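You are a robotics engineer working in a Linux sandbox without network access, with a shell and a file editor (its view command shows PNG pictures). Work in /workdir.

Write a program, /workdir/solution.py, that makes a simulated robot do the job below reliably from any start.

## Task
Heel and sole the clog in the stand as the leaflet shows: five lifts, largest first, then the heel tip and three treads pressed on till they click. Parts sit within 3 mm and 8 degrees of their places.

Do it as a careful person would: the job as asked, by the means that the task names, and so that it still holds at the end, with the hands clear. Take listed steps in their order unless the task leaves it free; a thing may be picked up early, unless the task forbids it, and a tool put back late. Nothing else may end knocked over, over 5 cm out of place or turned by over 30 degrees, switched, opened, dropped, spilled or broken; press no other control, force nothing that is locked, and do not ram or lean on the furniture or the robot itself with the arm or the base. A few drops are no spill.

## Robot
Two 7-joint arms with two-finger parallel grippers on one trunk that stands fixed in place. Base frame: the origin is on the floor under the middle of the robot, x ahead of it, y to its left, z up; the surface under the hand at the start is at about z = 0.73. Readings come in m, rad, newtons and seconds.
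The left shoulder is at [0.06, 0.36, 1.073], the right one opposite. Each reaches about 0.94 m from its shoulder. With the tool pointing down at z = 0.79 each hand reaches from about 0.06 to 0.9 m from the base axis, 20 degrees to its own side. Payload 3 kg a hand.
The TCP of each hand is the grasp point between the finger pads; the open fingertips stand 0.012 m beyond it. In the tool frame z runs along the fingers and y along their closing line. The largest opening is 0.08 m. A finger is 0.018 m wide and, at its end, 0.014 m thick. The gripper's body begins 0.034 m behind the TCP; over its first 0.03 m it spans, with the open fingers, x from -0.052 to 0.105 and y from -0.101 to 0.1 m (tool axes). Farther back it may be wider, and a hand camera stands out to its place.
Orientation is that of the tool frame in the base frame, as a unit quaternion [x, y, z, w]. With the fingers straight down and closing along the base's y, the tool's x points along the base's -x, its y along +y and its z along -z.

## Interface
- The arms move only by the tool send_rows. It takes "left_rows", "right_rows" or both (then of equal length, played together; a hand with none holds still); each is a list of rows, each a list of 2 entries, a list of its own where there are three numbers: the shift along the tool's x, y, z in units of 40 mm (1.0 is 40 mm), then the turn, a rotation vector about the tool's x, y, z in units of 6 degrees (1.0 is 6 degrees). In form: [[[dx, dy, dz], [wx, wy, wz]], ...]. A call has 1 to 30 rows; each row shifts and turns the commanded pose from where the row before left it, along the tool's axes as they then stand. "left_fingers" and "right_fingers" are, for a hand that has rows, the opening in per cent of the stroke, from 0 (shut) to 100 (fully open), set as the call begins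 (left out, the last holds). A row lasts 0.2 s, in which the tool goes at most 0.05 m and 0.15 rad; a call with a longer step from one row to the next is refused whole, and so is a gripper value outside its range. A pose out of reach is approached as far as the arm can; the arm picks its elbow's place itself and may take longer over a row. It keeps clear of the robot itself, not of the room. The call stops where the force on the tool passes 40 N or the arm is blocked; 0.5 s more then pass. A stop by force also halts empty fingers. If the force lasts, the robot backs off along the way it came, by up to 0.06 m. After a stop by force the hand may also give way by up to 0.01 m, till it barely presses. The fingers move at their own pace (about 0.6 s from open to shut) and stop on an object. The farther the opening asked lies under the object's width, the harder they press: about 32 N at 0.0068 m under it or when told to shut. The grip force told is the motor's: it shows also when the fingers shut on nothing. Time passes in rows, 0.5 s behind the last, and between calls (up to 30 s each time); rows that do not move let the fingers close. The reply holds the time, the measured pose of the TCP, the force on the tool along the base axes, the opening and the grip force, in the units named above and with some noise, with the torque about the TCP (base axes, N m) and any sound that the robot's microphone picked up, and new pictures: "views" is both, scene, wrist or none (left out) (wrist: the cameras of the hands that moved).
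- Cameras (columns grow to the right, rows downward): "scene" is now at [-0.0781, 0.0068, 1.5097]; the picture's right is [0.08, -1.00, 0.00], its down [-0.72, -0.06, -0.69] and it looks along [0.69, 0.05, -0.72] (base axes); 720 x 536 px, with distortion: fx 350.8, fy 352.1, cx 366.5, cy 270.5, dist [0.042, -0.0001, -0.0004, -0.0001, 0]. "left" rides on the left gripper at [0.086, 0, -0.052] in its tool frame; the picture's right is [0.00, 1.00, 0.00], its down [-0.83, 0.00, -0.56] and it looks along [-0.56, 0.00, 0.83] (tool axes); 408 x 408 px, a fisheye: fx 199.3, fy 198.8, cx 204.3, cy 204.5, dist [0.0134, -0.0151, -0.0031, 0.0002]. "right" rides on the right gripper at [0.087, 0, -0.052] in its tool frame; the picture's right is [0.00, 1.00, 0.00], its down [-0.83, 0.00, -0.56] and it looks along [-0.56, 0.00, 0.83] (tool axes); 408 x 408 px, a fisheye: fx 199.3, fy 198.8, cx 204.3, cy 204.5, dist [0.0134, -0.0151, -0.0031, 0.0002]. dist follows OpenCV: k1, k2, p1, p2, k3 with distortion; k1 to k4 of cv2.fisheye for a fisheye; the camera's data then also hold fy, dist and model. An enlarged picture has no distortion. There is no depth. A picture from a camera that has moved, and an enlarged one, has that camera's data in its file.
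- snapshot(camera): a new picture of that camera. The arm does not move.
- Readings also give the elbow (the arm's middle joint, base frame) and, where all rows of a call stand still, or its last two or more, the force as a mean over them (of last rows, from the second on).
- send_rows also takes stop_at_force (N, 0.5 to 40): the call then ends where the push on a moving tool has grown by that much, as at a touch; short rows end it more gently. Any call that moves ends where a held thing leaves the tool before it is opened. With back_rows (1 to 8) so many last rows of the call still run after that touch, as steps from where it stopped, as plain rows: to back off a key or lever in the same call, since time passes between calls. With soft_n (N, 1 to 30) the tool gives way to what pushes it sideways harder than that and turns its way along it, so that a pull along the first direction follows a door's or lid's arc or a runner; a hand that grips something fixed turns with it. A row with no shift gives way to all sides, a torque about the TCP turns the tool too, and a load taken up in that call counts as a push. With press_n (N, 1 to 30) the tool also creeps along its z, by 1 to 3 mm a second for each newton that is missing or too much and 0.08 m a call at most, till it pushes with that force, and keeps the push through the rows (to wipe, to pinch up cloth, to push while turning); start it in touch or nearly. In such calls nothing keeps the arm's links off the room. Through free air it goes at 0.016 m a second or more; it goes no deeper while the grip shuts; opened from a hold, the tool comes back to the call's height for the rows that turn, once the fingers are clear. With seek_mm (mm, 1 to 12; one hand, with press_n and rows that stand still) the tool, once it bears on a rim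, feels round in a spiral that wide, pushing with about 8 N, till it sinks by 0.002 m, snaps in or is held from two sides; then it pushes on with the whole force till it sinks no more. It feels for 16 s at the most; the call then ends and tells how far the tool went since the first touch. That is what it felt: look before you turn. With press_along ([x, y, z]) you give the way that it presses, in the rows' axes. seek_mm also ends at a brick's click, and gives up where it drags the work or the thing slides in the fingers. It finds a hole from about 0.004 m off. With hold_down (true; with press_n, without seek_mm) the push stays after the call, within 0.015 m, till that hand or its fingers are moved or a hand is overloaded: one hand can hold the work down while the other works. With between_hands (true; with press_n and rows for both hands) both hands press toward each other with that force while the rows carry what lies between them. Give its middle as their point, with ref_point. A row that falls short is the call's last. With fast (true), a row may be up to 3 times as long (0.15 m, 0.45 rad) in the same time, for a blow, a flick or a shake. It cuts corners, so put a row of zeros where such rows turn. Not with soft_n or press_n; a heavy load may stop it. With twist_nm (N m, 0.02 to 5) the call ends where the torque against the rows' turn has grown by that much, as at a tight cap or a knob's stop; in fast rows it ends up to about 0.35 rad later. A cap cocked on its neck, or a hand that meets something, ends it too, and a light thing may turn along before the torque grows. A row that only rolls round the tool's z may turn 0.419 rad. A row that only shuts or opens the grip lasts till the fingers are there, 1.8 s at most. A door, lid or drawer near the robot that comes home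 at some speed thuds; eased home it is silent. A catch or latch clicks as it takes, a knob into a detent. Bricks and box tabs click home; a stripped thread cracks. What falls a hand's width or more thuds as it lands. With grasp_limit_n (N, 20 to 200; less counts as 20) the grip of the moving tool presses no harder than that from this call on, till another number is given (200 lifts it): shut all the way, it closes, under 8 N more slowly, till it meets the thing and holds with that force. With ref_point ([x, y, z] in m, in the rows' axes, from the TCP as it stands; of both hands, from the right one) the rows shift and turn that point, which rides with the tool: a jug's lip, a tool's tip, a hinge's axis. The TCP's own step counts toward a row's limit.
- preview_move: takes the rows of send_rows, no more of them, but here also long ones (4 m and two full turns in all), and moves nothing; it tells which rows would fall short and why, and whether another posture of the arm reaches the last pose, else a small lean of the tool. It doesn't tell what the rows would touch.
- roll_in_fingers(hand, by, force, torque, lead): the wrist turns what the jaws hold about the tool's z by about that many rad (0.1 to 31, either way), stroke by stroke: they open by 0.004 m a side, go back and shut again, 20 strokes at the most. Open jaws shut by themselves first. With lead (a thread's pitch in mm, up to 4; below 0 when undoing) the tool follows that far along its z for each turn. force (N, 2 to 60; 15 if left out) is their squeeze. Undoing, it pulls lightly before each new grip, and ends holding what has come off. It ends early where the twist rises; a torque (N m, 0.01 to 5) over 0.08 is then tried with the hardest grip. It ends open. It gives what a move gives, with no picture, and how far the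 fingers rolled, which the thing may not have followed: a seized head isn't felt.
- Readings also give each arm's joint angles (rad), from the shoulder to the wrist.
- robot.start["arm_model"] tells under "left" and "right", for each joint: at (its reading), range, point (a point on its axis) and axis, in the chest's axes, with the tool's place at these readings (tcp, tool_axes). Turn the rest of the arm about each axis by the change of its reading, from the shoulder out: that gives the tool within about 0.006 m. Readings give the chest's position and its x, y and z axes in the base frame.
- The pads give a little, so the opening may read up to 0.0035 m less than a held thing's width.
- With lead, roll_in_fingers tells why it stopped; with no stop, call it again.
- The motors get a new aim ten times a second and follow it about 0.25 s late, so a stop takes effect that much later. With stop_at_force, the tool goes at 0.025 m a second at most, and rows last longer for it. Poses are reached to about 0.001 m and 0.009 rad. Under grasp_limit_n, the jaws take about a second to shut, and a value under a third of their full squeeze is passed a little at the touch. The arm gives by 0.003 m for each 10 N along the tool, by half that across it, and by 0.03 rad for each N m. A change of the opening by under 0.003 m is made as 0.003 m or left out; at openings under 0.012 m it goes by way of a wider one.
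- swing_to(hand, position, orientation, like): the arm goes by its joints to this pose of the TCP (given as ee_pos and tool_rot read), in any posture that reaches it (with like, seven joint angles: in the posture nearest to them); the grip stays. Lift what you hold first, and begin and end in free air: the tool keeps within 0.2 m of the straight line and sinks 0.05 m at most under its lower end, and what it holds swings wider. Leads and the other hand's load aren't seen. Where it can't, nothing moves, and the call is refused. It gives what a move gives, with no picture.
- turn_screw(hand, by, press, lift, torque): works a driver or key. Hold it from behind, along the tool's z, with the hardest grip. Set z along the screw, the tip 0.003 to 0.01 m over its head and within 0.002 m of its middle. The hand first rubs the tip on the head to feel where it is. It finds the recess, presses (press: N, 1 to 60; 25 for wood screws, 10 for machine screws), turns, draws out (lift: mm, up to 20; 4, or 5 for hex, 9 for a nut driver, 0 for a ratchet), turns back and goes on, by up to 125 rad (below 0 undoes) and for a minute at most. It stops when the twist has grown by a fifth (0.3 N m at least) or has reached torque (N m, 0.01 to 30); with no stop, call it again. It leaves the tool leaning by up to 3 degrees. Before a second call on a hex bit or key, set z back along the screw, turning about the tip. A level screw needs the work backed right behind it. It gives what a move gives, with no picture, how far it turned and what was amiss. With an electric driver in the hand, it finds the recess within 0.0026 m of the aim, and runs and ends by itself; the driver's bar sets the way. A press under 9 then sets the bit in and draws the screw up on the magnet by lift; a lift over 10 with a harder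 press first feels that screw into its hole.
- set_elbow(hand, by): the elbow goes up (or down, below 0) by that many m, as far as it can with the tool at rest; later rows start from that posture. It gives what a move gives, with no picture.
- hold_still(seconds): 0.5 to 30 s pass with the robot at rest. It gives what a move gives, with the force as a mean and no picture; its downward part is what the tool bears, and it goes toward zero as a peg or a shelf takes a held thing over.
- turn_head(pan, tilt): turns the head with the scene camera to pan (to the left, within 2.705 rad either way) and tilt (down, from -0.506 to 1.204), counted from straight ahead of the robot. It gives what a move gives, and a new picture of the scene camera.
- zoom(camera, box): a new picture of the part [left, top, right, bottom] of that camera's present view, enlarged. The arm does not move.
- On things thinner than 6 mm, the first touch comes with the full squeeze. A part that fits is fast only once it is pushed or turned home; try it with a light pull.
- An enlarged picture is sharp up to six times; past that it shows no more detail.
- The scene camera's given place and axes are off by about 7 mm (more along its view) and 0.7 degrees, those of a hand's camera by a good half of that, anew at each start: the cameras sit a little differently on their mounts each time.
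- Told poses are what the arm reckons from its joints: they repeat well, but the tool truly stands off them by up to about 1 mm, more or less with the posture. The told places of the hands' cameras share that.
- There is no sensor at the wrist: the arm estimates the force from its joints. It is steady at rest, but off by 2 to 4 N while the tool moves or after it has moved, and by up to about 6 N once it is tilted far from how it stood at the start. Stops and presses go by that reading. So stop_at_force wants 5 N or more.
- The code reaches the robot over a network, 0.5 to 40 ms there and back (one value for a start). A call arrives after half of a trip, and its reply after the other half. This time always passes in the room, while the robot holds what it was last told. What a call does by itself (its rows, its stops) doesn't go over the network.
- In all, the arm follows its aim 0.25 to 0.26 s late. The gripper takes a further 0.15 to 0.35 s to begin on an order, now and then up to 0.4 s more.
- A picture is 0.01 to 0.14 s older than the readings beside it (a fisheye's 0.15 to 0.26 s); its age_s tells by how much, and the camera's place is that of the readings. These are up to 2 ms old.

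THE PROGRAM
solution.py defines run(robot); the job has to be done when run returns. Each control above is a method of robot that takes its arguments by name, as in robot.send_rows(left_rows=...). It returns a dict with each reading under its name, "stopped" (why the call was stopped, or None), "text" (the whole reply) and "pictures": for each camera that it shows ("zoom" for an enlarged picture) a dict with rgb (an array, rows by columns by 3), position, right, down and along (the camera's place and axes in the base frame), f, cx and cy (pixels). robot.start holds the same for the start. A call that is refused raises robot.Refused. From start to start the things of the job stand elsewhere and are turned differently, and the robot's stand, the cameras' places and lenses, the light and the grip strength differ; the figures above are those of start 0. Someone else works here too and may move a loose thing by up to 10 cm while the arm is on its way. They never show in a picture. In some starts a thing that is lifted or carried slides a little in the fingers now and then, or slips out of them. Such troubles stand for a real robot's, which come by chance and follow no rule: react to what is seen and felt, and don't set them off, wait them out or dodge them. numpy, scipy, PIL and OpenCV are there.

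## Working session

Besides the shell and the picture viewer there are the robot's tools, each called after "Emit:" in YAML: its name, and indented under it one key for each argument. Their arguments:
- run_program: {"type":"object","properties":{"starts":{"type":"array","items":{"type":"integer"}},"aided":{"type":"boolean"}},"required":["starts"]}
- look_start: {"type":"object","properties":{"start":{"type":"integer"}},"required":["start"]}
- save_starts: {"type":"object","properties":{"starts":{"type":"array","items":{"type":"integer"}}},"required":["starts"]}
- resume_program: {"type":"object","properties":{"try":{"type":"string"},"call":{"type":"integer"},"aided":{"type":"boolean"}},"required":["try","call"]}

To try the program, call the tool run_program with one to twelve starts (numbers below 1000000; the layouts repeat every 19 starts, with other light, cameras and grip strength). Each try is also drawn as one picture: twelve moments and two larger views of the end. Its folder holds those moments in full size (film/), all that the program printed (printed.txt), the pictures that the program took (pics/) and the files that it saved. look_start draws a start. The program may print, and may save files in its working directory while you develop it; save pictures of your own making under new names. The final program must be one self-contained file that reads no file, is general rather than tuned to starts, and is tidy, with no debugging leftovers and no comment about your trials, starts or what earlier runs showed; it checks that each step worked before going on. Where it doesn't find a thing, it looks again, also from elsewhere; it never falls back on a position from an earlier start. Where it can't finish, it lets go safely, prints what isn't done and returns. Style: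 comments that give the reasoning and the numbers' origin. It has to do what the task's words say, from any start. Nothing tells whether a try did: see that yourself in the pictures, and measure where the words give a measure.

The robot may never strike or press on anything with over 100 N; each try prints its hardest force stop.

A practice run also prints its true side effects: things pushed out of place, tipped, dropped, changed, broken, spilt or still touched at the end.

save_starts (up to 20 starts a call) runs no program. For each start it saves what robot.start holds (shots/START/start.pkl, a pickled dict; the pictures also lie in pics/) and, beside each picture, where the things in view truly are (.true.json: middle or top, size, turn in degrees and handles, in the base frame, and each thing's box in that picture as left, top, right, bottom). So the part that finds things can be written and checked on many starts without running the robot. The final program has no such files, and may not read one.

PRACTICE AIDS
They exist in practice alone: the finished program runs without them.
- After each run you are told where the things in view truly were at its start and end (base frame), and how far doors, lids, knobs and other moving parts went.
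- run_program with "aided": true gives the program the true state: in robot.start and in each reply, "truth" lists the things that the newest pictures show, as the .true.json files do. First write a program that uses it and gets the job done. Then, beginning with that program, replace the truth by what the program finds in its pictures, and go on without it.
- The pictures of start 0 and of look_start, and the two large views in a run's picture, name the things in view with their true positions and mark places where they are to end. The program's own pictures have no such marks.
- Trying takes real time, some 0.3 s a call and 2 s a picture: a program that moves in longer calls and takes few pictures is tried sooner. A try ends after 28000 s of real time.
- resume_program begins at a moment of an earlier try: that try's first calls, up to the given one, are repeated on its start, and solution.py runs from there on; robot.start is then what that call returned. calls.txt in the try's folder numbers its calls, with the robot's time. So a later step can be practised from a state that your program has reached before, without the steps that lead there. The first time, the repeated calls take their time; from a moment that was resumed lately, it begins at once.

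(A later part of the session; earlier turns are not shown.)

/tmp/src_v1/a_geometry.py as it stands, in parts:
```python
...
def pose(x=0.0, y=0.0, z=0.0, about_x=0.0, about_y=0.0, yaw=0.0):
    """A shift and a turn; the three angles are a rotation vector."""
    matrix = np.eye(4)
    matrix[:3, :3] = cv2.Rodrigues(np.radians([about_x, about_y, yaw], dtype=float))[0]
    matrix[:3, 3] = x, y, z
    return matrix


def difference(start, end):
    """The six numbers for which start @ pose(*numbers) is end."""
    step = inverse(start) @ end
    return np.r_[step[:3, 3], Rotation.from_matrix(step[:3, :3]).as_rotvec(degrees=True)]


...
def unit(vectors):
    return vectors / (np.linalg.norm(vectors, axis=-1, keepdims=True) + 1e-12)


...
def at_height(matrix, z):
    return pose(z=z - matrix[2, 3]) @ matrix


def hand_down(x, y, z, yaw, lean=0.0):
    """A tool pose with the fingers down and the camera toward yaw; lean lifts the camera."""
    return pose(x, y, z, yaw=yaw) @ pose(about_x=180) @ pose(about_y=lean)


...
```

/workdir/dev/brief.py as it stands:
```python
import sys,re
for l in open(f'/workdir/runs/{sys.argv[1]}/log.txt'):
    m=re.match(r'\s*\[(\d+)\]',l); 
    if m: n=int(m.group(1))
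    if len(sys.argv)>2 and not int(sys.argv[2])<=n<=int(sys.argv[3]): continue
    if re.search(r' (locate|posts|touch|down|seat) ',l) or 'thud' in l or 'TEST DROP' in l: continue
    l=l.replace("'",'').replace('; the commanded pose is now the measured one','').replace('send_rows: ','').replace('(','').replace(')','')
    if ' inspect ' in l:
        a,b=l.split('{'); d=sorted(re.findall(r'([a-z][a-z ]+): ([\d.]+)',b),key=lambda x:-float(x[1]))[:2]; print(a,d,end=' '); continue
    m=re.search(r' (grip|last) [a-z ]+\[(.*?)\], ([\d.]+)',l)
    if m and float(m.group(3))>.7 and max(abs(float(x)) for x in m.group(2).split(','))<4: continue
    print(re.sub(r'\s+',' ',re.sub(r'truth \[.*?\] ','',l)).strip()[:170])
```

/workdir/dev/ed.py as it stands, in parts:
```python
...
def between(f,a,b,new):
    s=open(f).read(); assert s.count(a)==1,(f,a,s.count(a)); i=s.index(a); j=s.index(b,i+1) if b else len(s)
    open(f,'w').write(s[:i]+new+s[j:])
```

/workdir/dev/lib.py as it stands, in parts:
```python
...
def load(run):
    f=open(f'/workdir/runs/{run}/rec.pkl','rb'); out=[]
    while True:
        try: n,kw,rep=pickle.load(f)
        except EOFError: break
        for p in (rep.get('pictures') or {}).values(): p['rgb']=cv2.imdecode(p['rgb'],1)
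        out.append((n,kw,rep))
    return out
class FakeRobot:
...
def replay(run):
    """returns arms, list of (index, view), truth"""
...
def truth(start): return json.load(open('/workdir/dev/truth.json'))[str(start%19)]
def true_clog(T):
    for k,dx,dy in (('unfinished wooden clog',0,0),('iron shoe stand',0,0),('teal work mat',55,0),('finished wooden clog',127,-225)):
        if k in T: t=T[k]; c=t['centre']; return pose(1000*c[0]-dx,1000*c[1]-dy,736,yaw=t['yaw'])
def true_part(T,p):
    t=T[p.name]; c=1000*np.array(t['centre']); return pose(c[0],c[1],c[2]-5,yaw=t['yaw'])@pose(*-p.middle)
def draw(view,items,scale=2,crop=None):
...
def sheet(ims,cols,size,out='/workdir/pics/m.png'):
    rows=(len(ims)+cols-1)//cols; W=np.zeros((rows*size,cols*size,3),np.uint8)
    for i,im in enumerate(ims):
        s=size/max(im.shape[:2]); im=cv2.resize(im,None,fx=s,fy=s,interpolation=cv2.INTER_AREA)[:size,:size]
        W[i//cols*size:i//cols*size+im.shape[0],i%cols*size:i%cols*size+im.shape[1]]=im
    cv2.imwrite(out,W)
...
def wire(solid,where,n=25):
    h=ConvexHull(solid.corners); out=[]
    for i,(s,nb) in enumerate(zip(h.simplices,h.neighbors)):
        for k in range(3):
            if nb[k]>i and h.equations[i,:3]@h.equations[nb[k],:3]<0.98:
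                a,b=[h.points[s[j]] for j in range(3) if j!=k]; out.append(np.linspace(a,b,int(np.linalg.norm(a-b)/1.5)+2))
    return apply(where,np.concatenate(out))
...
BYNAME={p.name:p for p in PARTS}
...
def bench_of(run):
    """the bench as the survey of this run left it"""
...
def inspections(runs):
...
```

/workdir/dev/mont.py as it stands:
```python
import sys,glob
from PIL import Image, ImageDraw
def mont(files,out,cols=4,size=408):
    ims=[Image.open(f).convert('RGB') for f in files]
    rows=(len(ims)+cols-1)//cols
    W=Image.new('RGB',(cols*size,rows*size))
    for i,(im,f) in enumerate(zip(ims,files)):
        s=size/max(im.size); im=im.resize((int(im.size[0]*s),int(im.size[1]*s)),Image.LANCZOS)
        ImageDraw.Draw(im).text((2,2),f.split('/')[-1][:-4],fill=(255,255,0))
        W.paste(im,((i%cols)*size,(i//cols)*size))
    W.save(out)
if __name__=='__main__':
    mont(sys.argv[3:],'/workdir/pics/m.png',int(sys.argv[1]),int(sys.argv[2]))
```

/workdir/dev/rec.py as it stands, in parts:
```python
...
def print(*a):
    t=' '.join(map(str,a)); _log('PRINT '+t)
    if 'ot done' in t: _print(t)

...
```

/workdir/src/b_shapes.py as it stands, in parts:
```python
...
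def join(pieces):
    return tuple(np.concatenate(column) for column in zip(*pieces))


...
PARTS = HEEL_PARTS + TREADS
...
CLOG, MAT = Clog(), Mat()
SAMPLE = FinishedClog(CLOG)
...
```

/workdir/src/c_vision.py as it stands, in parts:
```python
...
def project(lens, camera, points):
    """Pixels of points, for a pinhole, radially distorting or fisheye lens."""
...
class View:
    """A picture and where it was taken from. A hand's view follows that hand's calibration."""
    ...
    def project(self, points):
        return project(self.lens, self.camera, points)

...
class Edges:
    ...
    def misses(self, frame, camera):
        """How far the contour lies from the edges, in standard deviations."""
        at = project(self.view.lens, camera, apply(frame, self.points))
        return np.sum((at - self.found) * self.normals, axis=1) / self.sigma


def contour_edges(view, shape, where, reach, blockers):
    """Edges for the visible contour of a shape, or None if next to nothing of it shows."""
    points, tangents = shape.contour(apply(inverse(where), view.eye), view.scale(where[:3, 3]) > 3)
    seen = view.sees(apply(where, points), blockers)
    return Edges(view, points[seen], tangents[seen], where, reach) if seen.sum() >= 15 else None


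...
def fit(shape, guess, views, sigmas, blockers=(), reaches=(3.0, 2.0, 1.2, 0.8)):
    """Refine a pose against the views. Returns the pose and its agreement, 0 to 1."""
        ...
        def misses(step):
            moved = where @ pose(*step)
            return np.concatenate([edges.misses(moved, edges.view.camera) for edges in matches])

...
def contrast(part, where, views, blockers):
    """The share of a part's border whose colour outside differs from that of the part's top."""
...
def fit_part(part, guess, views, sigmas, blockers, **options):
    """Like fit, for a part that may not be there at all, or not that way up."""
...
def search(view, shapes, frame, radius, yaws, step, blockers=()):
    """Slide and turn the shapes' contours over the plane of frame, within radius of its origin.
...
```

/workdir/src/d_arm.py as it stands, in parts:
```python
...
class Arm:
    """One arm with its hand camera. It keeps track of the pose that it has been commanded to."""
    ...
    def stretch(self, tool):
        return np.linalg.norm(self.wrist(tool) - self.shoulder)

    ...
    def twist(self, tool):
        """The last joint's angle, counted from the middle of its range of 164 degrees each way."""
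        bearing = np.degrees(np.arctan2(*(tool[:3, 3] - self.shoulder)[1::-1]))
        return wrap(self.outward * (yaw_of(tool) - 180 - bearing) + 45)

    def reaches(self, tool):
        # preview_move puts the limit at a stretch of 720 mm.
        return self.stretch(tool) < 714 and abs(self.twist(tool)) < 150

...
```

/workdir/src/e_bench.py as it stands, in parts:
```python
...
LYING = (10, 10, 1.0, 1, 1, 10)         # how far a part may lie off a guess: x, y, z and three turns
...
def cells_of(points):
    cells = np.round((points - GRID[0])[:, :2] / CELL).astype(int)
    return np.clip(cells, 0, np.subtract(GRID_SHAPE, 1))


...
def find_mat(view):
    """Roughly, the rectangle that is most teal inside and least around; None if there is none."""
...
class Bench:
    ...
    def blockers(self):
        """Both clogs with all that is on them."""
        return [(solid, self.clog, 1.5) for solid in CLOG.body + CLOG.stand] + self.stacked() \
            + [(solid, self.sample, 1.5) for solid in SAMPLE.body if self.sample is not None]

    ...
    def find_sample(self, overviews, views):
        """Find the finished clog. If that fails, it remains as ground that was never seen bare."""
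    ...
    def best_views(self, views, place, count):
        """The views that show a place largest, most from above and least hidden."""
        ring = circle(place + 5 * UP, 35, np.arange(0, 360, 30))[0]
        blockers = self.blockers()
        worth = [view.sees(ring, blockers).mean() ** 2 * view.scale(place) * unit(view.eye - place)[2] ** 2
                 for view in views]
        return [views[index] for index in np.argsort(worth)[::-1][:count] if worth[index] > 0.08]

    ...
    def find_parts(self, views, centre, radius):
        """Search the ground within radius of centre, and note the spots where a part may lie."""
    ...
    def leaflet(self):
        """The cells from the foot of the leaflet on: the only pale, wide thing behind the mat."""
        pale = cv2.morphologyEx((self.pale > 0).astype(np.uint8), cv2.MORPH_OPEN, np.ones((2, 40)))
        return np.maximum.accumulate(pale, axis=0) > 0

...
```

```bash
cd /workdir; cat dev/ed.py; cat dev/t30.py; cat dev/x2.py; cat > dev/t31.py <<'EOF'
exec(open('/workdir/dev/lib.py').read())
for s in range(39):
    st=pickle.load(open(f'/workdir/shots/{s}/start.pkl','rb'))
    v=View(st['pictures']['scene']); c=true_clog(truth(s)); t=pose(*(c[:3,3]+[55,0,0]))
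    m=find_mat(v)
    if m is None: print(s,None); continue
    m2,sc=fit(MAT,m,[v],(20,20,.05,.02,.02,5),(),(25,12,6,4))
    print(s,difference(t,m)[[0,1,5]].round(),difference(t,m2)[[0,1,5]].round(),round(sc,2))
EOF
OMP_NUM_THREADS=1 python3 dev/t31.py
```

```text
V='/workdir/src/c_vision.py'; J='/workdir/src/f_job.py'; A='/workdir/src/d_arm.py'; B='/workdir/src/e_bench.py'; S='/workdir/src/b_shapes.py'; G='/workdir/src/a_geometry.py'
def sub(f,a,b):
    s=open(f).read(); assert s.count(a)==1,(f,a,s.count(a))
    open(f,'w').write(s.replace(a,b))
def between(f,a,b,new):
    s=open(f).read(); assert s.count(a)==1,(f,a,s.count(a)); i=s.index(a); j=s.index(b,i+1) if b else len(s)
    open(f,'w').write(s[:i]+new+s[j:])
import sys; sys.path.insert(0,'/workdir/dev')
from lib import *
run=sys.argv[1]; s=int(run.split('start')[1]); c=true_clog(truth(s)); M=pose(*(c[:3,3]+[55,0,0]))
arms,views,calls=replay(run)
wide=[v for v in views[3:] if not v.enlarged and v.arm]
groups=[]
for v in wide:
    if groups and groups[-1][-1].cam==v.cam and v.i-groups[-1][-1].i<5: groups[-1].append(v)
    else: groups.append([v])
groups=[g for g in groups if g[0].tool[2,3]>1000]
for g in groups[:2]: find_pads(g[0].arm,g); calibrate(g[0].arm,g,c,())
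b=Bench(); b.clog=c; ims=[]
for r,l in zip(groups[::2],groups[1::2]):
    for v in (l[0],r[0]):
        rough=find_mat(v)
        if rough is None: print(None); continue
        m,sc=fit(MAT,at_height(rough,736),l+r,(20,20,.05,.02,.02,5),b.blockers(),(25,12,6,3,2))
        print(v.cam,v.i,'rough',difference(M,rough)[[0,1,5]].round(),'fit',difference(M,m)[[0,1,5]].round(1),round(sc,2))
    ims.append(draw(l[0],[(MAT,M,(255,0,255))],1))
sheet(ims,4,408)
ims=[]
for g in (groups[1],groups[7]):
    v=g[0]; ims.append(draw(v,[(MAT,M,(255,0,255))],1)); lab=on_grid(v)
    teal=(lab[...,1]<-2)&(lab[...,2]<8)&v.sees(GRID).reshape(GRID_SHAPE)
    im=cv2.cvtColor(lab,cv2.COLOR_Lab2BGR)*255; ims.append(np.ascontiguousarray(im.astype(np.uint8)[::-1,::-1])); ims.append(np.repeat(teal[::-1,::-1,None],3,2).astype(np.uint8)*255)
sheet(ims,3,500)


# ---- dev: the fingers are opened over the stand, to practise the recovery
_mount=Cobbler.mount; _dropped=set(); _DROP=['toe plate','ball tread','front tread','heel tip','large lift','smallest lift']
def _m(k,part,seek):
    b,arm=k.bench,k.arm
    if part.name in _DROP and part.name not in _dropped:
        _dropped.add(part.name)
        rng=np.random.default_rng(int(b.clog[0,3]*7+abs(b.clog[1,3])*13)+PARTS.index(part))
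        x=rng.uniform(-150,-30) if part in HEEL_PARTS else rng.uniform(-20,140); y=rng.uniform(-60,60)
        at=apply(b.clog,[x,y,0]); goal=arm.aim.copy(); goal[:2,3]=at[:2]
        if not arm.reaches(goal): goal=hand_down(*at[:2],TRAVEL_Z,180)
        d=unit((goal-arm.aim)[:3,3]*[1,1,0]); speed=rng.choice([0.1,15,30])
        k.travel(pose(*-1.5*speed*d)@goal)
        arm.send(arm.rows_through([pose(*1.5*speed*d)@goal],speed+.01,7.5)+[STILL]*6,arm.opening+5); arm.aim=arm.tool
        raise Trouble('TEST DROP')
    return _mount(k,part,seek)
Cobbler.mount=_m
def _w(k):
    for k.arm in k.arms: k.park()
    for part in TREADS+HEEL_PARTS:
        try: k.fit_on(part)
        except Trouble as t:
            print(part.name,'GIVEN UP',t)
            if k.grip is not None: k.set_down(part)
            if part in HEEL_PARTS: break
    k.park()
Cobbler.work=_w
0 [-5. -5.  0.] [-3.  2.  0.] 0.58
1 [18.  2.  0.] [19.  2.  1.] 0.72
2 [0. 2. 0.] [-1.  3. -0.] 0.56
3 [25.  8.  0.] [25.  4. -1.] 0.61
4 [8. 5. 0.] [8. 3. 1.] 0.7
5 [-20.   5.   0.] [-14.  13.  -0.] 0.59
6 [32. 12.  0.] [30. 15.  1.] 0.46
7 [0. 8. 0.] [-1.  8. -0.] 0.85
8 [0. 0. 0.] [ 1.  4. -0.] 0.62
9 [15.  2.  0.] [13. -0. -0.] 0.81
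10 [15.  0.  0.] [13. -2. -1.] 0.62
11 [-15.  -8.   0.] [-11.  -6.   0.] 0.72
12 [ 8. 10.  0.] [ 6.  9. -1.] 0.58
13 [ 2. 15.  0.] [ 3. 14.  1.] 0.77
14 [ 8. -2.  0.] [ 7. -6. -0.] 0.83
15 [-8. -5.  0.] [-7. -5.  1.] 0.57
16 [-2.  2.  0.] [-3.  2. -1.] 0.64
17 [10.  2.  0.] [9. 3. 0.] 0.79
18 [ 2. -2.  0.] [ 1. -4.  0.] 0.79
19 [-39. -17.  -3.] [-29. -15.   0.] 0.45
20 [12. -8.  0.] [13. -6. -0.] 0.81
21 [-14.   4.  -3.] [-7. -1. -1.] 0.51
22 [10. -5.  0.] [ 9. -4. -1.] 0.8
23 [-12.   8.   0.] [-8.  9.  1.] 0.67
24 [10.  2.  0.] [10.  2.  0.] 0.81
25 [-2. -2.  0.] [-4. -4. -0.] 0.77
26 [ 0. -5.  0.] [ 1. -5.  0.] 0.82
27 [  5. -12.   0.] [  4. -14.  -0.] 0.79
28 [-8. 12.  0.] [-9. 12. -0.] 0.77
29 [-15. -10.   0.] [-14.  -7.   1.] 0.78
30 [15. -5.  0.] [15. -6.  1.] 0.73
31 [-12.  28.   0.] [-12.  26.   0.] 0.81
32 [5. 5. 0.] [ 5.  4. -0.] 0.73
33 [-15.  10.   0.] [-9.  9. -0.] 0.51
34 [ -5. -12.   0.] [ -5. -13.   1.] 0.65
35 [12. 12.  0.] [13. 12. -1.] 0.65
36 [20. 18.  0.] [18. 16.  0.] 0.55
37 [0. 8. 0.] [1. 8. 1.] 0.63
38 [ 5. 15.  0.] [ 4. 16. -0.] 0.58
```

```bash
cd /workdir; python3 - <<'EOF'
exec(open('dev/ed.py').read())
between(B,'''        rough = find_mat(overviews[0])''','''        self.find_sample(''','''        # Cloth of much the same colour can mislead a rough search, so the edges decide among several.
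        roughs = [self.mat] + [rough for view in overviews if (rough := find_mat(view)) is not None]
        self.mat, _ = max((fit(MAT, at_height(rough, self.clog[2, 3]), views, (20, 20, 0.05, 0.02, 0.02, 5),
                               self.blockers(), (25, 12, 6, 3, 2)) for rough in roughs), key=score_of)
''')
EOF
cat dev/t29.py; cat > dev/t32.py <<'EOF'
exec(open('/workdir/dev/lib.py').read())
for s in range(39):
    st=pickle.load(open(f'/workdir/shots/{s}/start.pkl','rb'))
    c=true_clog(truth(s)); t=pose(*(c[:3,3]+[55,0,0])); m=find_mat(View(st['pictures']['scene']))
    out=[]
    for side in('left','right'):
        arm=Arm(FakeRobot(st),side)
        for shift,mat in ((0,m),(40,t),(-40,t)):
            n=0;tw=[]
            for x, y, z, yaw in ((-60, 60, 1040, 180), (-150, 130, 950, 180), (-150, 360, 950, 180),(-10, 360, 950, 0), (-10, 110, 950, 0)):
                tool = mat @ hand_down(x + shift, arm.outward * (y + shift), z - mat[2, 3], yaw)
                while arm.stretch(tool) > 695:
                    tool = pose(*5 * unit((arm.shoulder - tool[:3, 3]) * [1, 1, 0])) @ tool
                n+=arm.reaches(tool); tw.append(round(arm.twist(tool)))
            out.append((n,tw[3],tw[4]))
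    print(s,out)
EOF
OMP_NUM_THREADS=1 python3 dev/t32.py | head -19
```

```text
import sys; sys.path.insert(0,'/workdir/dev')
from lib import *
run=sys.argv[1]; s=int(run.split('start')[1]); c=true_clog(truth(s))
arms,views,calls=replay(run)
wide=[v for v in views[3:] if not v.enlarged and v.arm]
groups=[]
for v in wide:
    if groups and groups[-1][-1].cam==v.cam and v.i-groups[-1][-1].i<5: groups[-1].append(v)
    else: groups.append([v])
for g in groups:
    if g[0].tool[2,3]<1000: continue
    a=g[0].arm; find_pads(a,g); m0=difference(a.told_mount,a.mount)
    cl,sc=calibrate(a,g,c,())
    print(g[0].cam,[v.i for v in g],'open',round(g[0].opening),'pads',m0[:3].round(1),'cal',difference(a.told_mount,a.mount).round(1),'clog',difference(c,cl).round(1),round(sc,2))
0 [(np.int64(5), -137, -115), (np.int64(5), -141, -120), (np.int64(5), -134, -110), (np.int64(5), -133, -111), (np.int64(5), -136, -115), (np.int64(5), -128, -106)]
1 [(np.int64(5), -125, -107), (np.int64(5), -128, -110), (np.int64(5), -121, -102), (np.int64(5), -145, -124), (np.int64(5), -148, -128), (np.int64(5), -142, -120)]
2 [(np.int64(5), -124, -104), (np.int64(5), -128, -108), (np.int64(5), -119, -99), (np.int64(5), -146, -123), (np.int64(5), -149, -127), (np.int64(5), -143, -118)]
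3 [(np.int64(5), -138, -118), (np.int64(5), -141, -121), (np.int64(5), -134, -112), (np.int64(5), -132, -112), (np.int64(5), -136, -116), (np.int64(5), -129, -108)]
4 [(np.int64(5), -134, -110), (np.int64(5), -137, -114), (np.int64(5), -128, -104), (np.int64(5), -136, -112), (np.int64(5), -141, -117), (np.int64(5), -133, -108)]
5 [(np.int64(5), -129, -107), (np.int64(5), -132, -112), (np.int64(5), -124, -103), (np.int64(5), -141, -118), (np.int64(5), -145, -123), (np.int64(5), -138, -114)]
6 [(np.int64(5), -130, -111), (np.int64(5), -133, -113), (np.int64(5), -125, -105), (np.int64(5), -140, -119), (np.int64(5), -144, -124), (np.int64(5), -138, -115)]
7 [(np.int64(5), -126, -108), (np.int64(5), -129, -111), (np.int64(5), -122, -104), (np.int64(5), -144, -124), (np.int64(5), -147, -128), (np.int64(5), -142, -121)]
8 [(np.int64(5), -143, -118), (np.int64(5), -146, -123), (np.int64(5), -139, -113), (np.int64(5), -127, -104), (np.int64(5), -131, -109), (np.int64(5), -122, -100)]
9 [(np.int64(5), -138, -114), (np.int64(5), -142, -118), (np.int64(5), -134, -108), (np.int64(5), -132, -109), (np.int64(5), -136, -113), (np.int64(5), -127, -103)]
10 [(np.int64(5), -138, -114), (np.int64(5), -142, -118), (np.int64(5), -134, -108), (np.int64(5), -132, -109), (np.int64(5), -136, -113), (np.int64(5), -127, -103)]
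11 [(np.int64(5), -133, -112), (np.int64(5), -137, -117), (np.int64(5), -129, -108), (np.int64(5), -137, -116), (np.int64(5), -140, -120), (np.int64(5), -133, -111)]
12 [(np.int64(5), -134, -112), (np.int64(5), -137, -116), (np.int64(5), -129, -106), (np.int64(5), -136, -114), (np.int64(5), -140, -119), (np.int64(5), -133, -110)]
13 [(np.int64(5), -129, -107), (np.int64(5), -132, -110), (np.int64(5), -123, -100), (np.int64(5), -141, -116), (np.int64(5), -145, -122), (np.int64(5), -138, -112)]
14 [(np.int64(5), -133, -109), (np.int64(5), -137, -114), (np.int64(5), -128, -104), (np.int64(5), -137, -113), (np.int64(5), -141, -117), (np.int64(5), -133, -108)]
15 [(np.int64(5), -127, -105), (np.int64(5), -132, -110), (np.int64(5), -123, -100), (np.int64(5), -143, -117), (np.int64(5), -145, -122), (np.int64(5), -138, -112)]
16 [(np.int64(5), -133, -109), (np.int64(5), -137, -114), (np.int64(5), -128, -104), (np.int64(5), -137, -112), (np.int64(5), -141, -117), (np.int64(5), -133, -108)]
17 [(np.int64(5), -143, -120), (np.int64(5), -145, -124), (np.int64(5), -139, -115), (np.int64(5), -127, -107), (np.int64(5), -131, -111), (np.int64(5), -123, -102)]
18 [(np.int64(5), -128, -105), (np.int64(5), -132, -110), (np.int64(5), -123, -100), (np.int64(5), -142, -117), (np.int64(5), -145, -122), (np.int64(5), -138, -112)]
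```

```bash
cd /workdir; python3 dev/mont.py 3 460 runs/020_start15/d{159,186,190,224,278}_inspect.jpg; python3 dev/brief.py 020_start15 130 300 | cut -c1-230
```

```text
[138] LOST [ 649. -188. 891.]
[150] inspect ball tread  [('front tread', '0.96'), ('ball tread', '0.67')] rel [111. 78. 5.] tilt 180
[153] inspect ball tread  [('front tread', '0.38'), ('heel tip', '0.34')] rel [111. 78. 5.] tilt 180
[155] inspect ball tread  [('front tread', '0.43'), ('ball tread', '0.39')] rel [111. 78. 5.] tilt 180
[157] inspect ball tread  [('front tread', '0.37'), ('ball tread', '0.35')] rel [111. 78. 5.] tilt 180
[159] inspect ball tread  [('ball tread', '0.61'), ('front tread', '0.57')] rel [111. 78. 5.] tilt 180
[161] plan ball tread right, cost, 75, yaw, 0, tilt, 20, 68, 0, [10.6, -0. , 16.9]
[166] last ball tread [ 18.02, 0.16, 6.47, 0.11, -11.99, 0.27], 0.51
PRINT ball tread: it has moved; trying again
[180] inspect ball tread  [('front tread', '0.39'), ('ball tread', '0.34')] rel [111. 78. 5.] tilt 180
[182] inspect ball tread  [('front tread', '0.43'), ('ball tread', '0.41')] rel [111. 78. 5.] tilt 180
[184] inspect ball tread  [('front tread', '0.36'), ('ball tread', '0.33')] rel [111. 78. 5.] tilt 180
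[186] inspect ball tread  [('ball tread', '0.58'), ('front tread', '0.57')] rel [111. 78. 5.] tilt 180
[188] inspect ball tread  [('largest lift', '1.0'), ('large lift', '0.59')] rel [111. 78. 5.] tilt 180
[190] inspect ball tread  [('heel tip', '0.61'), ('large lift', '0.58')] rel [111. 78. 5.] tilt 180
[218] inspect ball tread  [('front tread', '0.36'), ('ball tread', '0.31')] rel [111. 78. 5.] tilt 180
[220] inspect ball tread  [('front tread', '0.38'), ('ball tread', '0.35')] rel [111. 78. 5.] tilt 180
[224] inspect ball tread  [('ball tread', '0.64'), ('heel tip', '0.54')] rel [111. 78. 5.] tilt 180
PRINT ball tread: there is no room for the hand round it; trying again
[236] inspect ball tread  [('large lift', '0.47'), ('heel tip', '0.46')] rel [111. 78. 5.] tilt 180
[239] inspect ball tread  [('heel tip', '0.43'), ('front tread', '0.4')] rel [111. 78. 5.] tilt 180
[241] inspect ball tread  [('ball tread', '0.51'), ('heel tip', '0.47')] rel [111. 78. 5.] tilt 180
[243] inspect ball tread  [('heel tip', '0.37'), ('largest lift', '0.36')] rel [111. 78. 5.] tilt 180
[245] inspect ball tread  [('heel tip', '0.42'), ('ball tread', '0.36')] rel [111. 78. 5.] tilt 180
[274] inspect ball tread  [('front tread', '0.97'), ('ball tread', '0.67')] rel [110. 78. 5.] tilt 180
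[276] inspect ball tread  [('front tread', '0.58'), ('ball tread', '0.54')] rel [110. 78. 5.] tilt 180
[278] inspect ball tread  [('front tread', '0.61'), ('ball tread', '0.59')] rel [110. 78. 5.] tilt 180
```

View /workdir/pics/m.png

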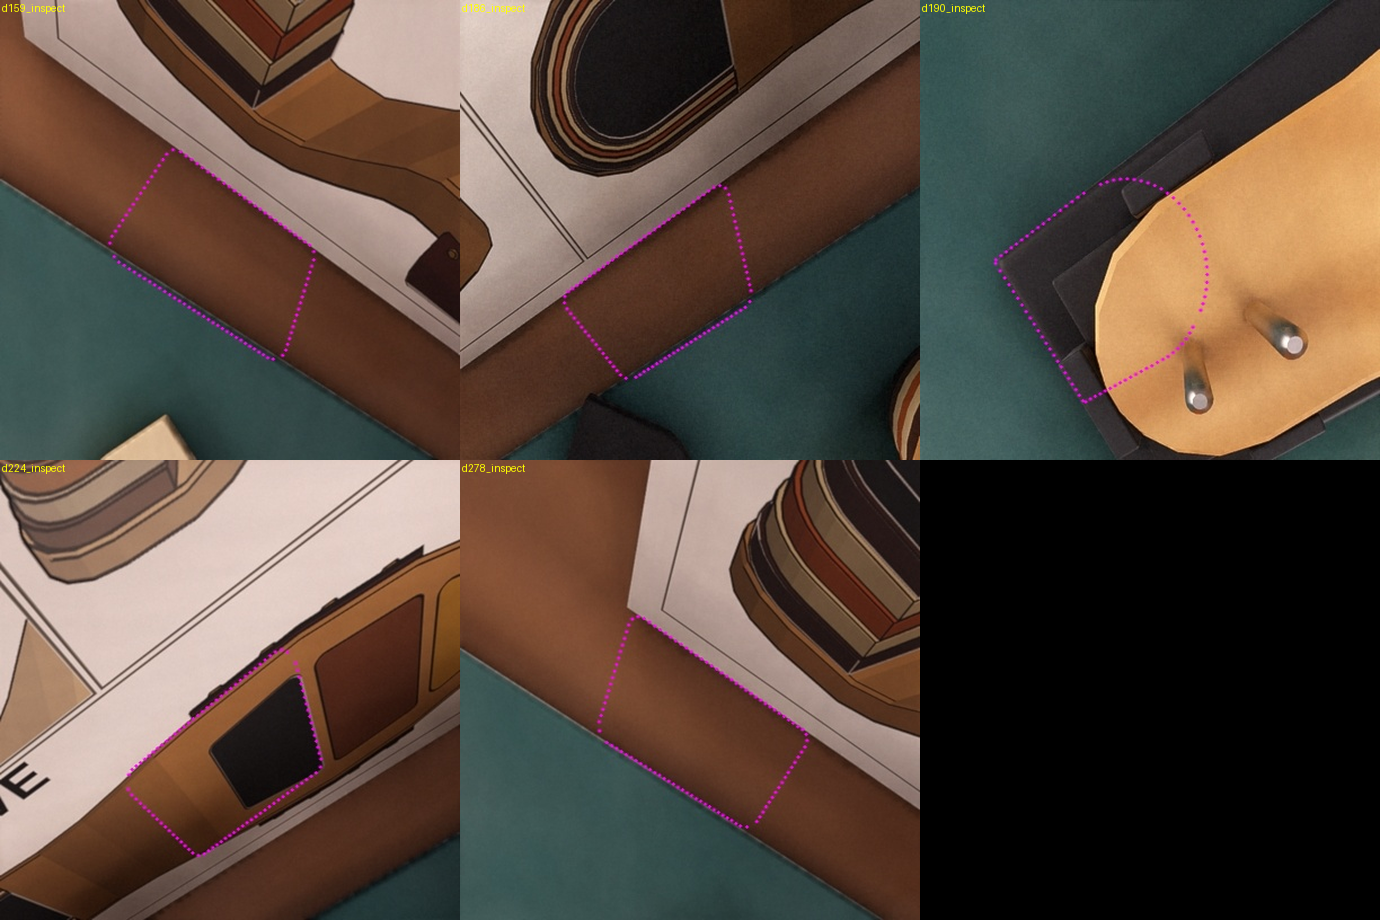

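```bash
cd /workdir; cat > dev/t33.py <<'EOF'
import sys; sys.path.insert(0,'/workdir/dev')
from lib import *
run='020_start15'
b,arms,wide,start=bench_of(run)
arms2,views,calls=replay(run)
for k in arms: arms2[k].mount=arms[k].mount
vs=[v for v in views if 138<v.i<150 and not v.enlarged]
print([(v.i,v.cam) for v in vs])
T=[t for t in calls[150][2]['truth'] if 'ball' in t['name']]; print(T)
p=BYNAME['ball tread']; w=pose(*(1000*np.array(T[0]['centre'])-[0,0,5]),yaw=T[0]['yaw'])
ims=[]
for v in vs:
    ims.append(draw(v,[(p,w,(255,0,255))]+[(wire(s,b.sample),(0,255,255)) for s in SAMPLE.body],2))
sheet(ims,2,700)
pickle.dump((vs,w),open('/tmp/t33.pkl','wb')) if 0 else None
b.mounted=[BYNAME['toe plate']]
for v in vs:
    print(v.i,[ (round(s,2),difference(w,x).round()) for s,_,x in search(v,[p],pose(*w[:3,3]),30,range(0,360,15),2.0,b.blockers())[:2]],contrast(p,w,[v],b.blockers()))
print(fit_part(p,w,b.best_views(vs,w[:3,3],3),LYING,b.blockers())[1],[v.i for v in b.best_views(vs,w[:3,3],3)])
print(b.leaflet()[tuple(cells_of(w[None,:3,3])[0])])
EOF
OMP_NUM_THREADS=1 python3 dev/t33.py
```

```text
[(141, 'right'), (143, 'right'), (145, 'right'), (148, 'right')]
[{'name': 'ball tread', 'centre': [0.653, -0.181, 0.741], 'size': [0.03, 0.058, 0.01], 'yaw': 111.0, 'tilt': 180, 'foot_top_z': [0.736, 0.746]}]
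141 [(np.float64(0.29), array([  1.,  -3.,   0.,   0.,   0., 174.])), (np.float64(0.28), array([ 0.,  0.,  0.,  0.,  0., -6.]))] 0.7547938917963969
143 [(np.float64(0.35), array([ 0.,  0.,  0.,  0.,  0., -6.])), (np.float64(0.34), array([  0.,   6.,   0.,   0.,   0., -21.]))] 0.7342805701820603
145 [(np.float64(0.38), array([-22., -19.,   0.,   0.,   0., 129.])), (np.float64(0.38), array([-25., -14.,   0.,   0.,   0., -81.]))] 0.5869744834982976
148 [(np.float64(0.28), array([  0.,  -4.,   0.,   0.,   0., 174.])), (np.float64(0.28), array([ 0.,  0.,  0.,  0.,  0., -6.]))] 0.649087668884551
0.25424564236501035 [148, 145, 143]
False
```

View /workdir/pics/m.png

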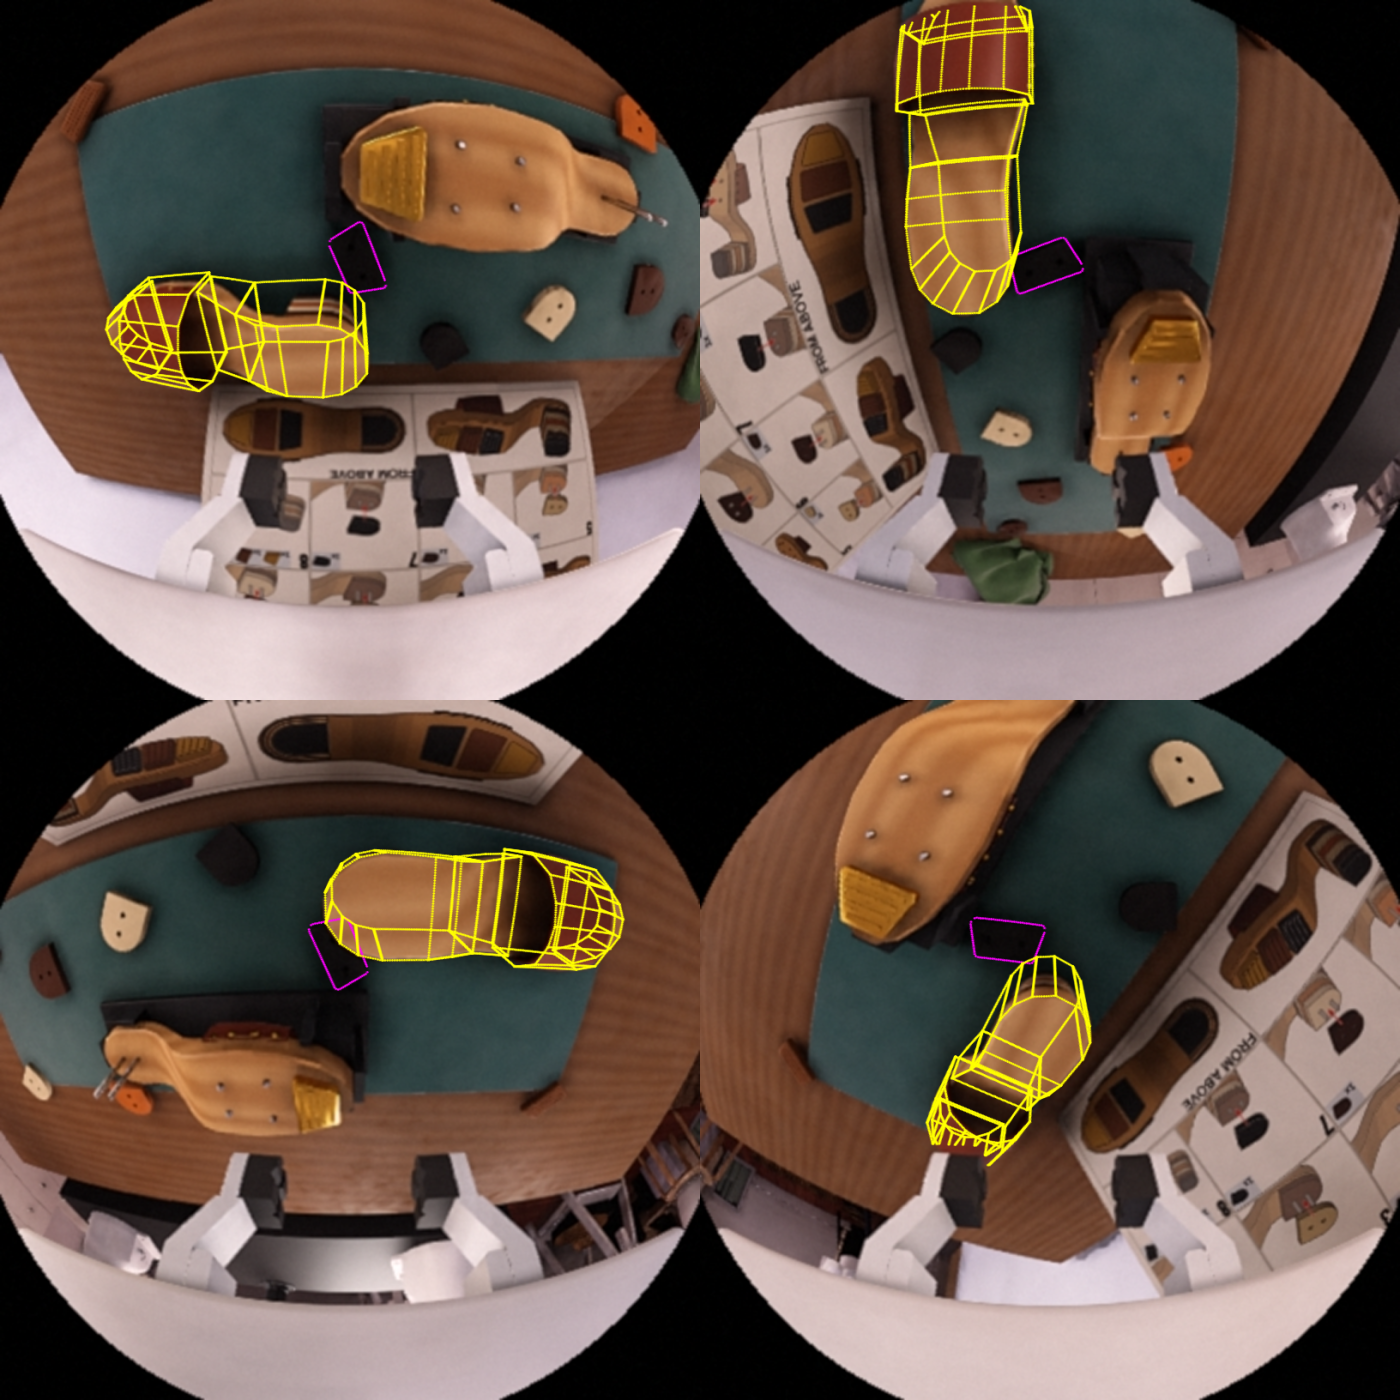

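```bash
cd /workdir; cat dev/t27.py; cat dev/t26.py; ls runs | tr '\n' ' '
```

```text
import sys; sys.path.insert(0,'/workdir/dev')
from lib import *
half=int(sys.argv[1]); rng=np.random.default_rng(0); k=0
for run,d,b,near,true in inspections(['01[6-9]*']):
    v=d['view']
    if true and fit_part(true,d['where'],[v],LYING,b.blockers())[1]>.86: continue
    k+=1
    if k%2!=half: continue
    res=[]
    raw=np.median(np.linalg.norm(v.lab[2:]-v.lab[:-2],axis=2))/2
    for floor in (0.3,0.15):
        if floor<.3 and raw>.3: continue
        v.grain=max(floor,raw)
        f=b.identify([v],near,12); top=sorted(f,key=lambda p:-f[p][1])
        res.append([(p.name,round(float(f[p][1]),2)) for p in top[:2]])
    print(run,d['n'],true and true.name,round(raw,2),*res,flush=True)
import sys; sys.path.insert(0,'/workdir/dev')
from lib import *
ref={**pickle.load(open('/tmp/ref_0.pkl','rb')),**pickle.load(open('/tmp/ref_9.pkl','rb'))}
for s in map(int,sys.argv[1:]):
    b,arms,views,_=bench_of(f'019_start{s}'); T0=truth(s)
    for part,T,V in drops(s):
        c=1000*np.array(T['centre']); tilt=T.get('tilt',0); R=ref[s,part.name]
        b.forget(true_part(T0,part)); t=time.time()
        at=np.mean([v.eye for v in V['wide']],axis=0)
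        for v in V['wide']: b.note_bare(v)
        b.find_parts(V['wide'],at,190); t1=time.time()-t; n=len(b.spots); b.find_fallen(part,V['wide'],at,190); t2=time.time()-t-t1
        mid=lambda w:apply(w,part.middle+5*UP)
        fall=[(round(sp[part][1],2),round(np.linalg.norm(mid(sp[part][0])-c))) for sp in b.spots[n:]]
        log=[]
        while part in b.loose:
            w=b.loose[part]; sc=next(sp[part][1] for sp in b.spots if part in sp and sp[part][0] is w); off=np.linalg.norm(mid(w)-c)
            log.append((round(sc,2),round(off)))
            b.forget(w)
            if off<18:
                v=b.best_views(V['close'],c,1)[0]; f=b.identify([v],w,12); top=sorted(f,key=lambda p:-f[p][1])
                W=f[top[0]][0]; log.append(([(p.name,round(f[p][1],2)) for p in top[:2]],'OK' if top[0] is part and f[part][1]>SEEN and (part.is_lift or (W[2,2]<0)==(tilt>90)) else 'BAD',(mid(W)-c).round(1).tolist(),round(tilt_of(W))))
                break
        else: log.append('MISSED')
        b.confirm({part:(R,1.0)})
        print(s,part.name,tilt,'fallen',fall,'|',log,round(t1),round(t2),flush=True)
002_start1 003_start0 004_start0 005_start0 006_start0 007_start0 008_start0 009_start0 010_start0 010_start1 010_start10 010_start11 010_start14 010_start17 010_start2 010_start3 010_start7 010_start8 011_start14 012_start14 013_start9 014_start9 015_start9 016_start0 016_start1 016_start2 016_start3 016_start4 016_start5 017_start0 017_start1 017_start2 017_start3 018_start10 018_start11 018_start4 018_start5 018_start6 018_start7 018_start8 018_start9 019_start0 019_start12 019_start16 019_start4 019_start9 020_start12 020_start15 
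```

```bash
cd /workdir; cat > dev/t34.py <<'EOF'
import sys; sys.path.insert(0,'/workdir/dev')
from lib import *
def weakest(part,where,view,blockers):
    e=contour_edges(view,part,where,0.8,blockers)
    if e is None: return 0,0
    on=e.weights/(1+(e.misses(where,view.camera)/2)**4)
    A=e.normals.T@e.normals; Bm=e.normals.T@(e.normals*on[:,None])
    return on.mean(),np.linalg.eigvals(np.linalg.solve(A,Bm)).real.min()
for run,d,b,near,true in inspections(['01[6-9]*','020*']):
    v=d['view']; b.mounted=[] if run.startswith('020') else b.mounted
    if run.startswith('020'):
        true=None
        for p in PARTS:
            if p.name in d['truth'] and np.linalg.norm(1000*np.array(d['truth'][p.name]['centre'])-near[:3,3])<16: true=p
    bl=b.blockers()
    cands=[true] if true else PARTS
    p,(w,s)=max(((p,fit_part(p,d['where'],[v],(.01,)*6,bl,reaches=(0.8,))) for p in cands),key=lambda r:r[1][1])
    if true and s>.88: continue
    if not true and s<.45: continue
    a,wk=weakest(p,w,v,bl)
    print(run,d['n'],'TRUE ' if true else 'false',p.name,'score %.2f agree %.2f weakest %.2f contrast %.2f'%(s,a,wk,contrast(p,w,[v],bl)),'z',round(w[2,3]),flush=True)
EOF
OMP_NUM_THREADS=1 python3 dev/t34.py
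```

```text
016_start0 232 TRUE  toe plate score 0.88 agree 0.88 weakest 0.82 contrast 0.91 z 727
016_start3 338 TRUE  toe plate score 0.84 agree 0.84 weakest 0.81 contrast 1.00 z 736
016_start5 165 TRUE  smallest lift score 0.80 agree 0.80 weakest 0.72 contrast 0.96 z 729
017_start0 154 false heel tip score 0.48 agree 0.59 weakest 0.46 contrast 0.75 z 736
017_start0 164 false heel tip score 0.47 agree 0.58 weakest 0.42 contrast 0.75 z 736
017_start1 301 TRUE  toe plate score 0.86 agree 0.86 weakest 0.82 contrast 1.00 z 736
017_start3 67 false heel tip score 0.47 agree 0.57 weakest 0.44 contrast 0.80 z 736
017_start3 243 TRUE  toe plate score 0.83 agree 0.83 weakest 0.79 contrast 1.00 z 736
018_start11 48 TRUE  largest lift score 0.84 agree 0.84 weakest 0.77 contrast 0.84 z 729
018_start11 279 TRUE  ball tread score 0.61 agree 0.61 weakest 0.18 contrast 0.91 z 733
018_start4 289 TRUE  ball tread score 0.83 agree 0.83 weakest 0.80 contrast 1.00 z 736
018_start5 183 TRUE  smallest lift score 0.84 agree 0.84 weakest 0.78 contrast 0.97 z 729
018_start6 240 TRUE  toe plate score 0.83 agree 0.83 weakest 0.82 contrast 1.00 z 729
018_start6 267 TRUE  ball tread score 0.81 agree 0.82 weakest 0.73 contrast 0.99 z 733
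018_start8 285 TRUE  toe plate score 0.86 agree 0.86 weakest 0.85 contrast 1.00 z 732
019_start12 246 TRUE  heel tip score 0.86 agree 0.86 weakest 0.82 contrast 1.00 z 736
020_start12 102 TRUE  toe plate score 0.86 agree 0.86 weakest 0.82 contrast 1.00 z 730
020_start12 159 TRUE  ball tread score 0.65 agree 0.65 weakest 0.62 contrast 0.79 z 740
020_start12 187 false front tread score 0.58 agree 0.69 weakest 0.66 contrast 0.89 z 743
020_start12 215 false heel tip score 0.47 agree 0.58 weakest 0.45 contrast 0.72 z 737
020_start12 262 false ball tread score 0.61 agree 0.61 weakest 0.41 contrast 0.61 z 853
020_start12 547 TRUE  heel tip score 0.80 agree 0.80 weakest 0.75 contrast 1.00 z 736
020_start12 586 TRUE  heel tip score 0.86 agree 0.88 weakest 0.79 contrast 0.89 z 750
020_start15 123 TRUE  ball tread score 0.85 agree 0.85 weakest 0.72 contrast 1.00 z 729
020_start15 159 false front tread score 0.64 agree 0.64 weakest 0.02 contrast 0.71 z 734
020_start15 186 false ball tread score 0.57 agree 0.56 weakest 0.02 contrast 0.65 z 729
020_start15 190 false heel tip score 0.55 agree 0.67 weakest 0.61 contrast 0.86 z 769
020_start15 224 false ball tread score 0.69 agree 0.69 weakest 0.61 contrast 0.22 z 728
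020_start15 236 false large lift score 0.51 agree 0.51 weakest 0.43 contrast 0.42 z 727
020_start15 241 false ball tread score 0.55 agree 0.62 weakest 0.61 contrast 0.94 z 733
020_start15 276 false front tread score 0.58 agree 0.58 weakest 0.23 contrast 0.74 z 737
020_start15 278 false front tread score 0.60 agree 0.60 weakest 0.00 contrast 0.80 z 735
020_start15 309 false front tread score 0.61 agree 0.71 weakest 0.69 contrast 0.80 z 742
020_start15 339 false ball tread score 0.57 agree 0.64 weakest 0.62 contrast 0.96 z 744
020_start15 341 false front tread score 0.62 agree 0.62 weakest 0.28 contrast 0.73 z 738
020_start15 343 false heel tip score 0.52 agree 0.52 weakest 0.40 contrast 0.01 z 788
020_start15 394 false front tread score 0.55 agree 0.55 weakest 0.12 contrast 0.01 z 735
```

```bash
cd /workdir; cat >> dev/t33.py <<'EOF'
ims=[]
for v in vs:
    W,s=fit(p,w,[v],LYING,b.blockers()); e=contour_edges(v,p,W,1.0,b.blockers())
    c=v.project(w[None,:3,3])[0].astype(int); L=v.lab[c[1]-35:c[1]+35,c[0]-35:c[0]+35]
    g=np.linalg.norm(v.lab[2:]-v.lab[:-2],axis=2)/2; dark=v.lab[1:-1,:,0]
    print(v.i,'grain',round(v.grain,2),'agree',round(s,2),'weights',e.weights.mean().round(2),'L',np.percentile(L[...,0],[5,25,50]).round(1),'noise by L',[np.percentile(g[(dark>a)&(dark<b_)],25).round(2) for a,b_ in((2,8),(8,15),(15,30),(30,60))],difference(w,W).round(1))
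    im=v.lens['rgb'][c[1]-35:c[1]+35,c[0]-35:c[0]+35,::-1]; im=(255*(im/255)**.5).astype(np.uint8); ims.append(cv2.resize(im,None,fx=5,fy=5,interpolation=cv2.INTER_CUBIC))
sheet(ims,4,350)
EOF
OMP_NUM_THREADS=1 python3 dev/t33.py | tail -4
```

```text
141 grain 0.43 agree 0.38 weights 0.42 L [ 2.8  4.4 12. ] noise by L [np.float32(0.24), np.float32(0.45), np.float32(0.25), np.float32(0.4)] [-0.2 -0.1  0.4 -0.2 -0.2  1.8]
143 grain 0.32 agree 0.52 weights 0.64 L [ 2.2  3.9 12. ] noise by L [np.float32(0.18), np.float32(0.26), np.float32(0.21), np.float32(0.27)] [ 0.3  0.2  0.5  0.3 -0.1  1. ]
145 grain 0.5 agree 0.31 weights 0.33 L [ 2.6  4.9 15.9] noise by L [np.float32(0.23), np.float32(0.49), np.float32(0.27), np.float32(0.41)] [0.4 0.2 0.3 0.  0.1 1.3]
148 grain 0.35 agree 0.46 weights 0.48 L [2.2 3.2 7.6] noise by L [np.float32(0.24), np.float32(0.33), np.float32(0.24), np.float32(0.28)] [ 0.3 -0.1  0.7  0.1  0.   1.9]
```

View /workdir/pics/m.png

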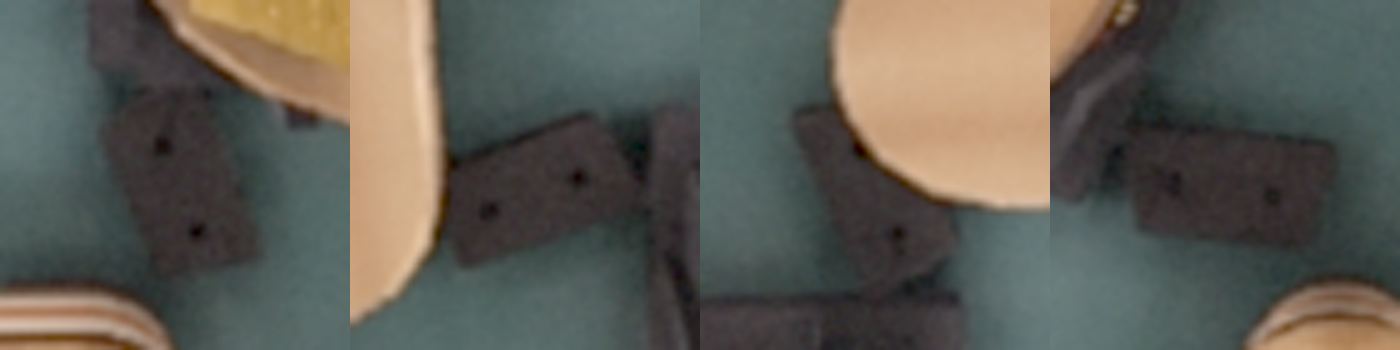

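```bash
cd /workdir; cat > dev/t35.py <<'EOF'
import sys; sys.path.insert(0,'/workdir/dev')
from lib import *
def bright(v,g):
    v=copy.copy(v)
    lab=cv2.cvtColor((np.asarray(v.lens['rgb'],np.float32)/255)**g,cv2.COLOR_RGB2Lab); v.lab=cv2.GaussianBlur(lab,(0,0),.8)
    v.grain=max(0.15,np.median(np.linalg.norm(v.lab[2:]-v.lab[:-2],axis=2))/2); return v
runs=sorted(r.split('/')[-1] for r in glob.glob('/workdir/runs/01[6-9]*')+glob.glob('/workdir/runs/020*'))
for run in runs[int(sys.argv[1])::2]:
    s=int(run.split('start')[1]); T=truth(s); b,arms,wide,start=bench_of(run); out=[]
    for g in (1,.7,.5):
        vs=[bright(v,g) for v in wide]; b.spots=[]; b.find_parts(vs,b.mat[:3,3],np.inf)
        tr={p:true_part(T,p) for p in PARTS if p.name in T}
        sc={p:max([sp[p][1] for sp in b.spots if np.linalg.norm((sp[p][0]-w)[:2,3])<12] or [0]) for p,w in tr.items()}
        false=[max(map(score_of,sp.values())) for sp in b.spots if all(np.linalg.norm((max(sp.values(),key=score_of)[0]-w)[:2,3])>20 for w in tr.values())]
        L=b.loose; wrong=sum(p not in L or np.linalg.norm((L[p]-w)[:2,3])>12 for p,w in tr.items()); worst=min(sc,key=sc.get)
        out.append('%.2f %-8s mean %.2f f %.2f w%d'%(sc[worst],worst.name[:8],np.mean(list(sc.values())),max(false or [0]),wrong))
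    print('%-12s'%run,len(tr),' | '.join(out),flush=True)
EOF
export OMP_NUM_THREADS=1; (timeout 560 python3 dev/t35.py 0 > /tmp/o0 2>&1 & timeout 560 python3 dev/t35.py 1 > /tmp/o1 2>&1; wait); cat /tmp/o0 /tmp/o1
```

```text
016_start0   9 0.65 smallest mean 0.81 f 0.38 w0 | 0.68 smallest mean 0.84 f 0.39 w0 | 0.67 smallest mean 0.87 f 0.38 w0
016_start2   9 0.57 toe plat mean 0.78 f 0.39 w0 | 0.59 smallest mean 0.80 f 0.39 w0 | 0.54 front tr mean 0.80 f 0.39 w0
016_start1   9 0.50 front tr mean 0.80 f 0.36 w0 | 0.47 front tr mean 0.80 f 0.37 w0 | 0.41 front tr mean 0.80 f 0.35 w0
016_start3   9 0.65 front tr mean 0.77 f 0.29 w0 | 0.63 ball tre mean 0.79 f 0.27 w0 | 0.55 front tr mean 0.79 f 0.39 w0
```

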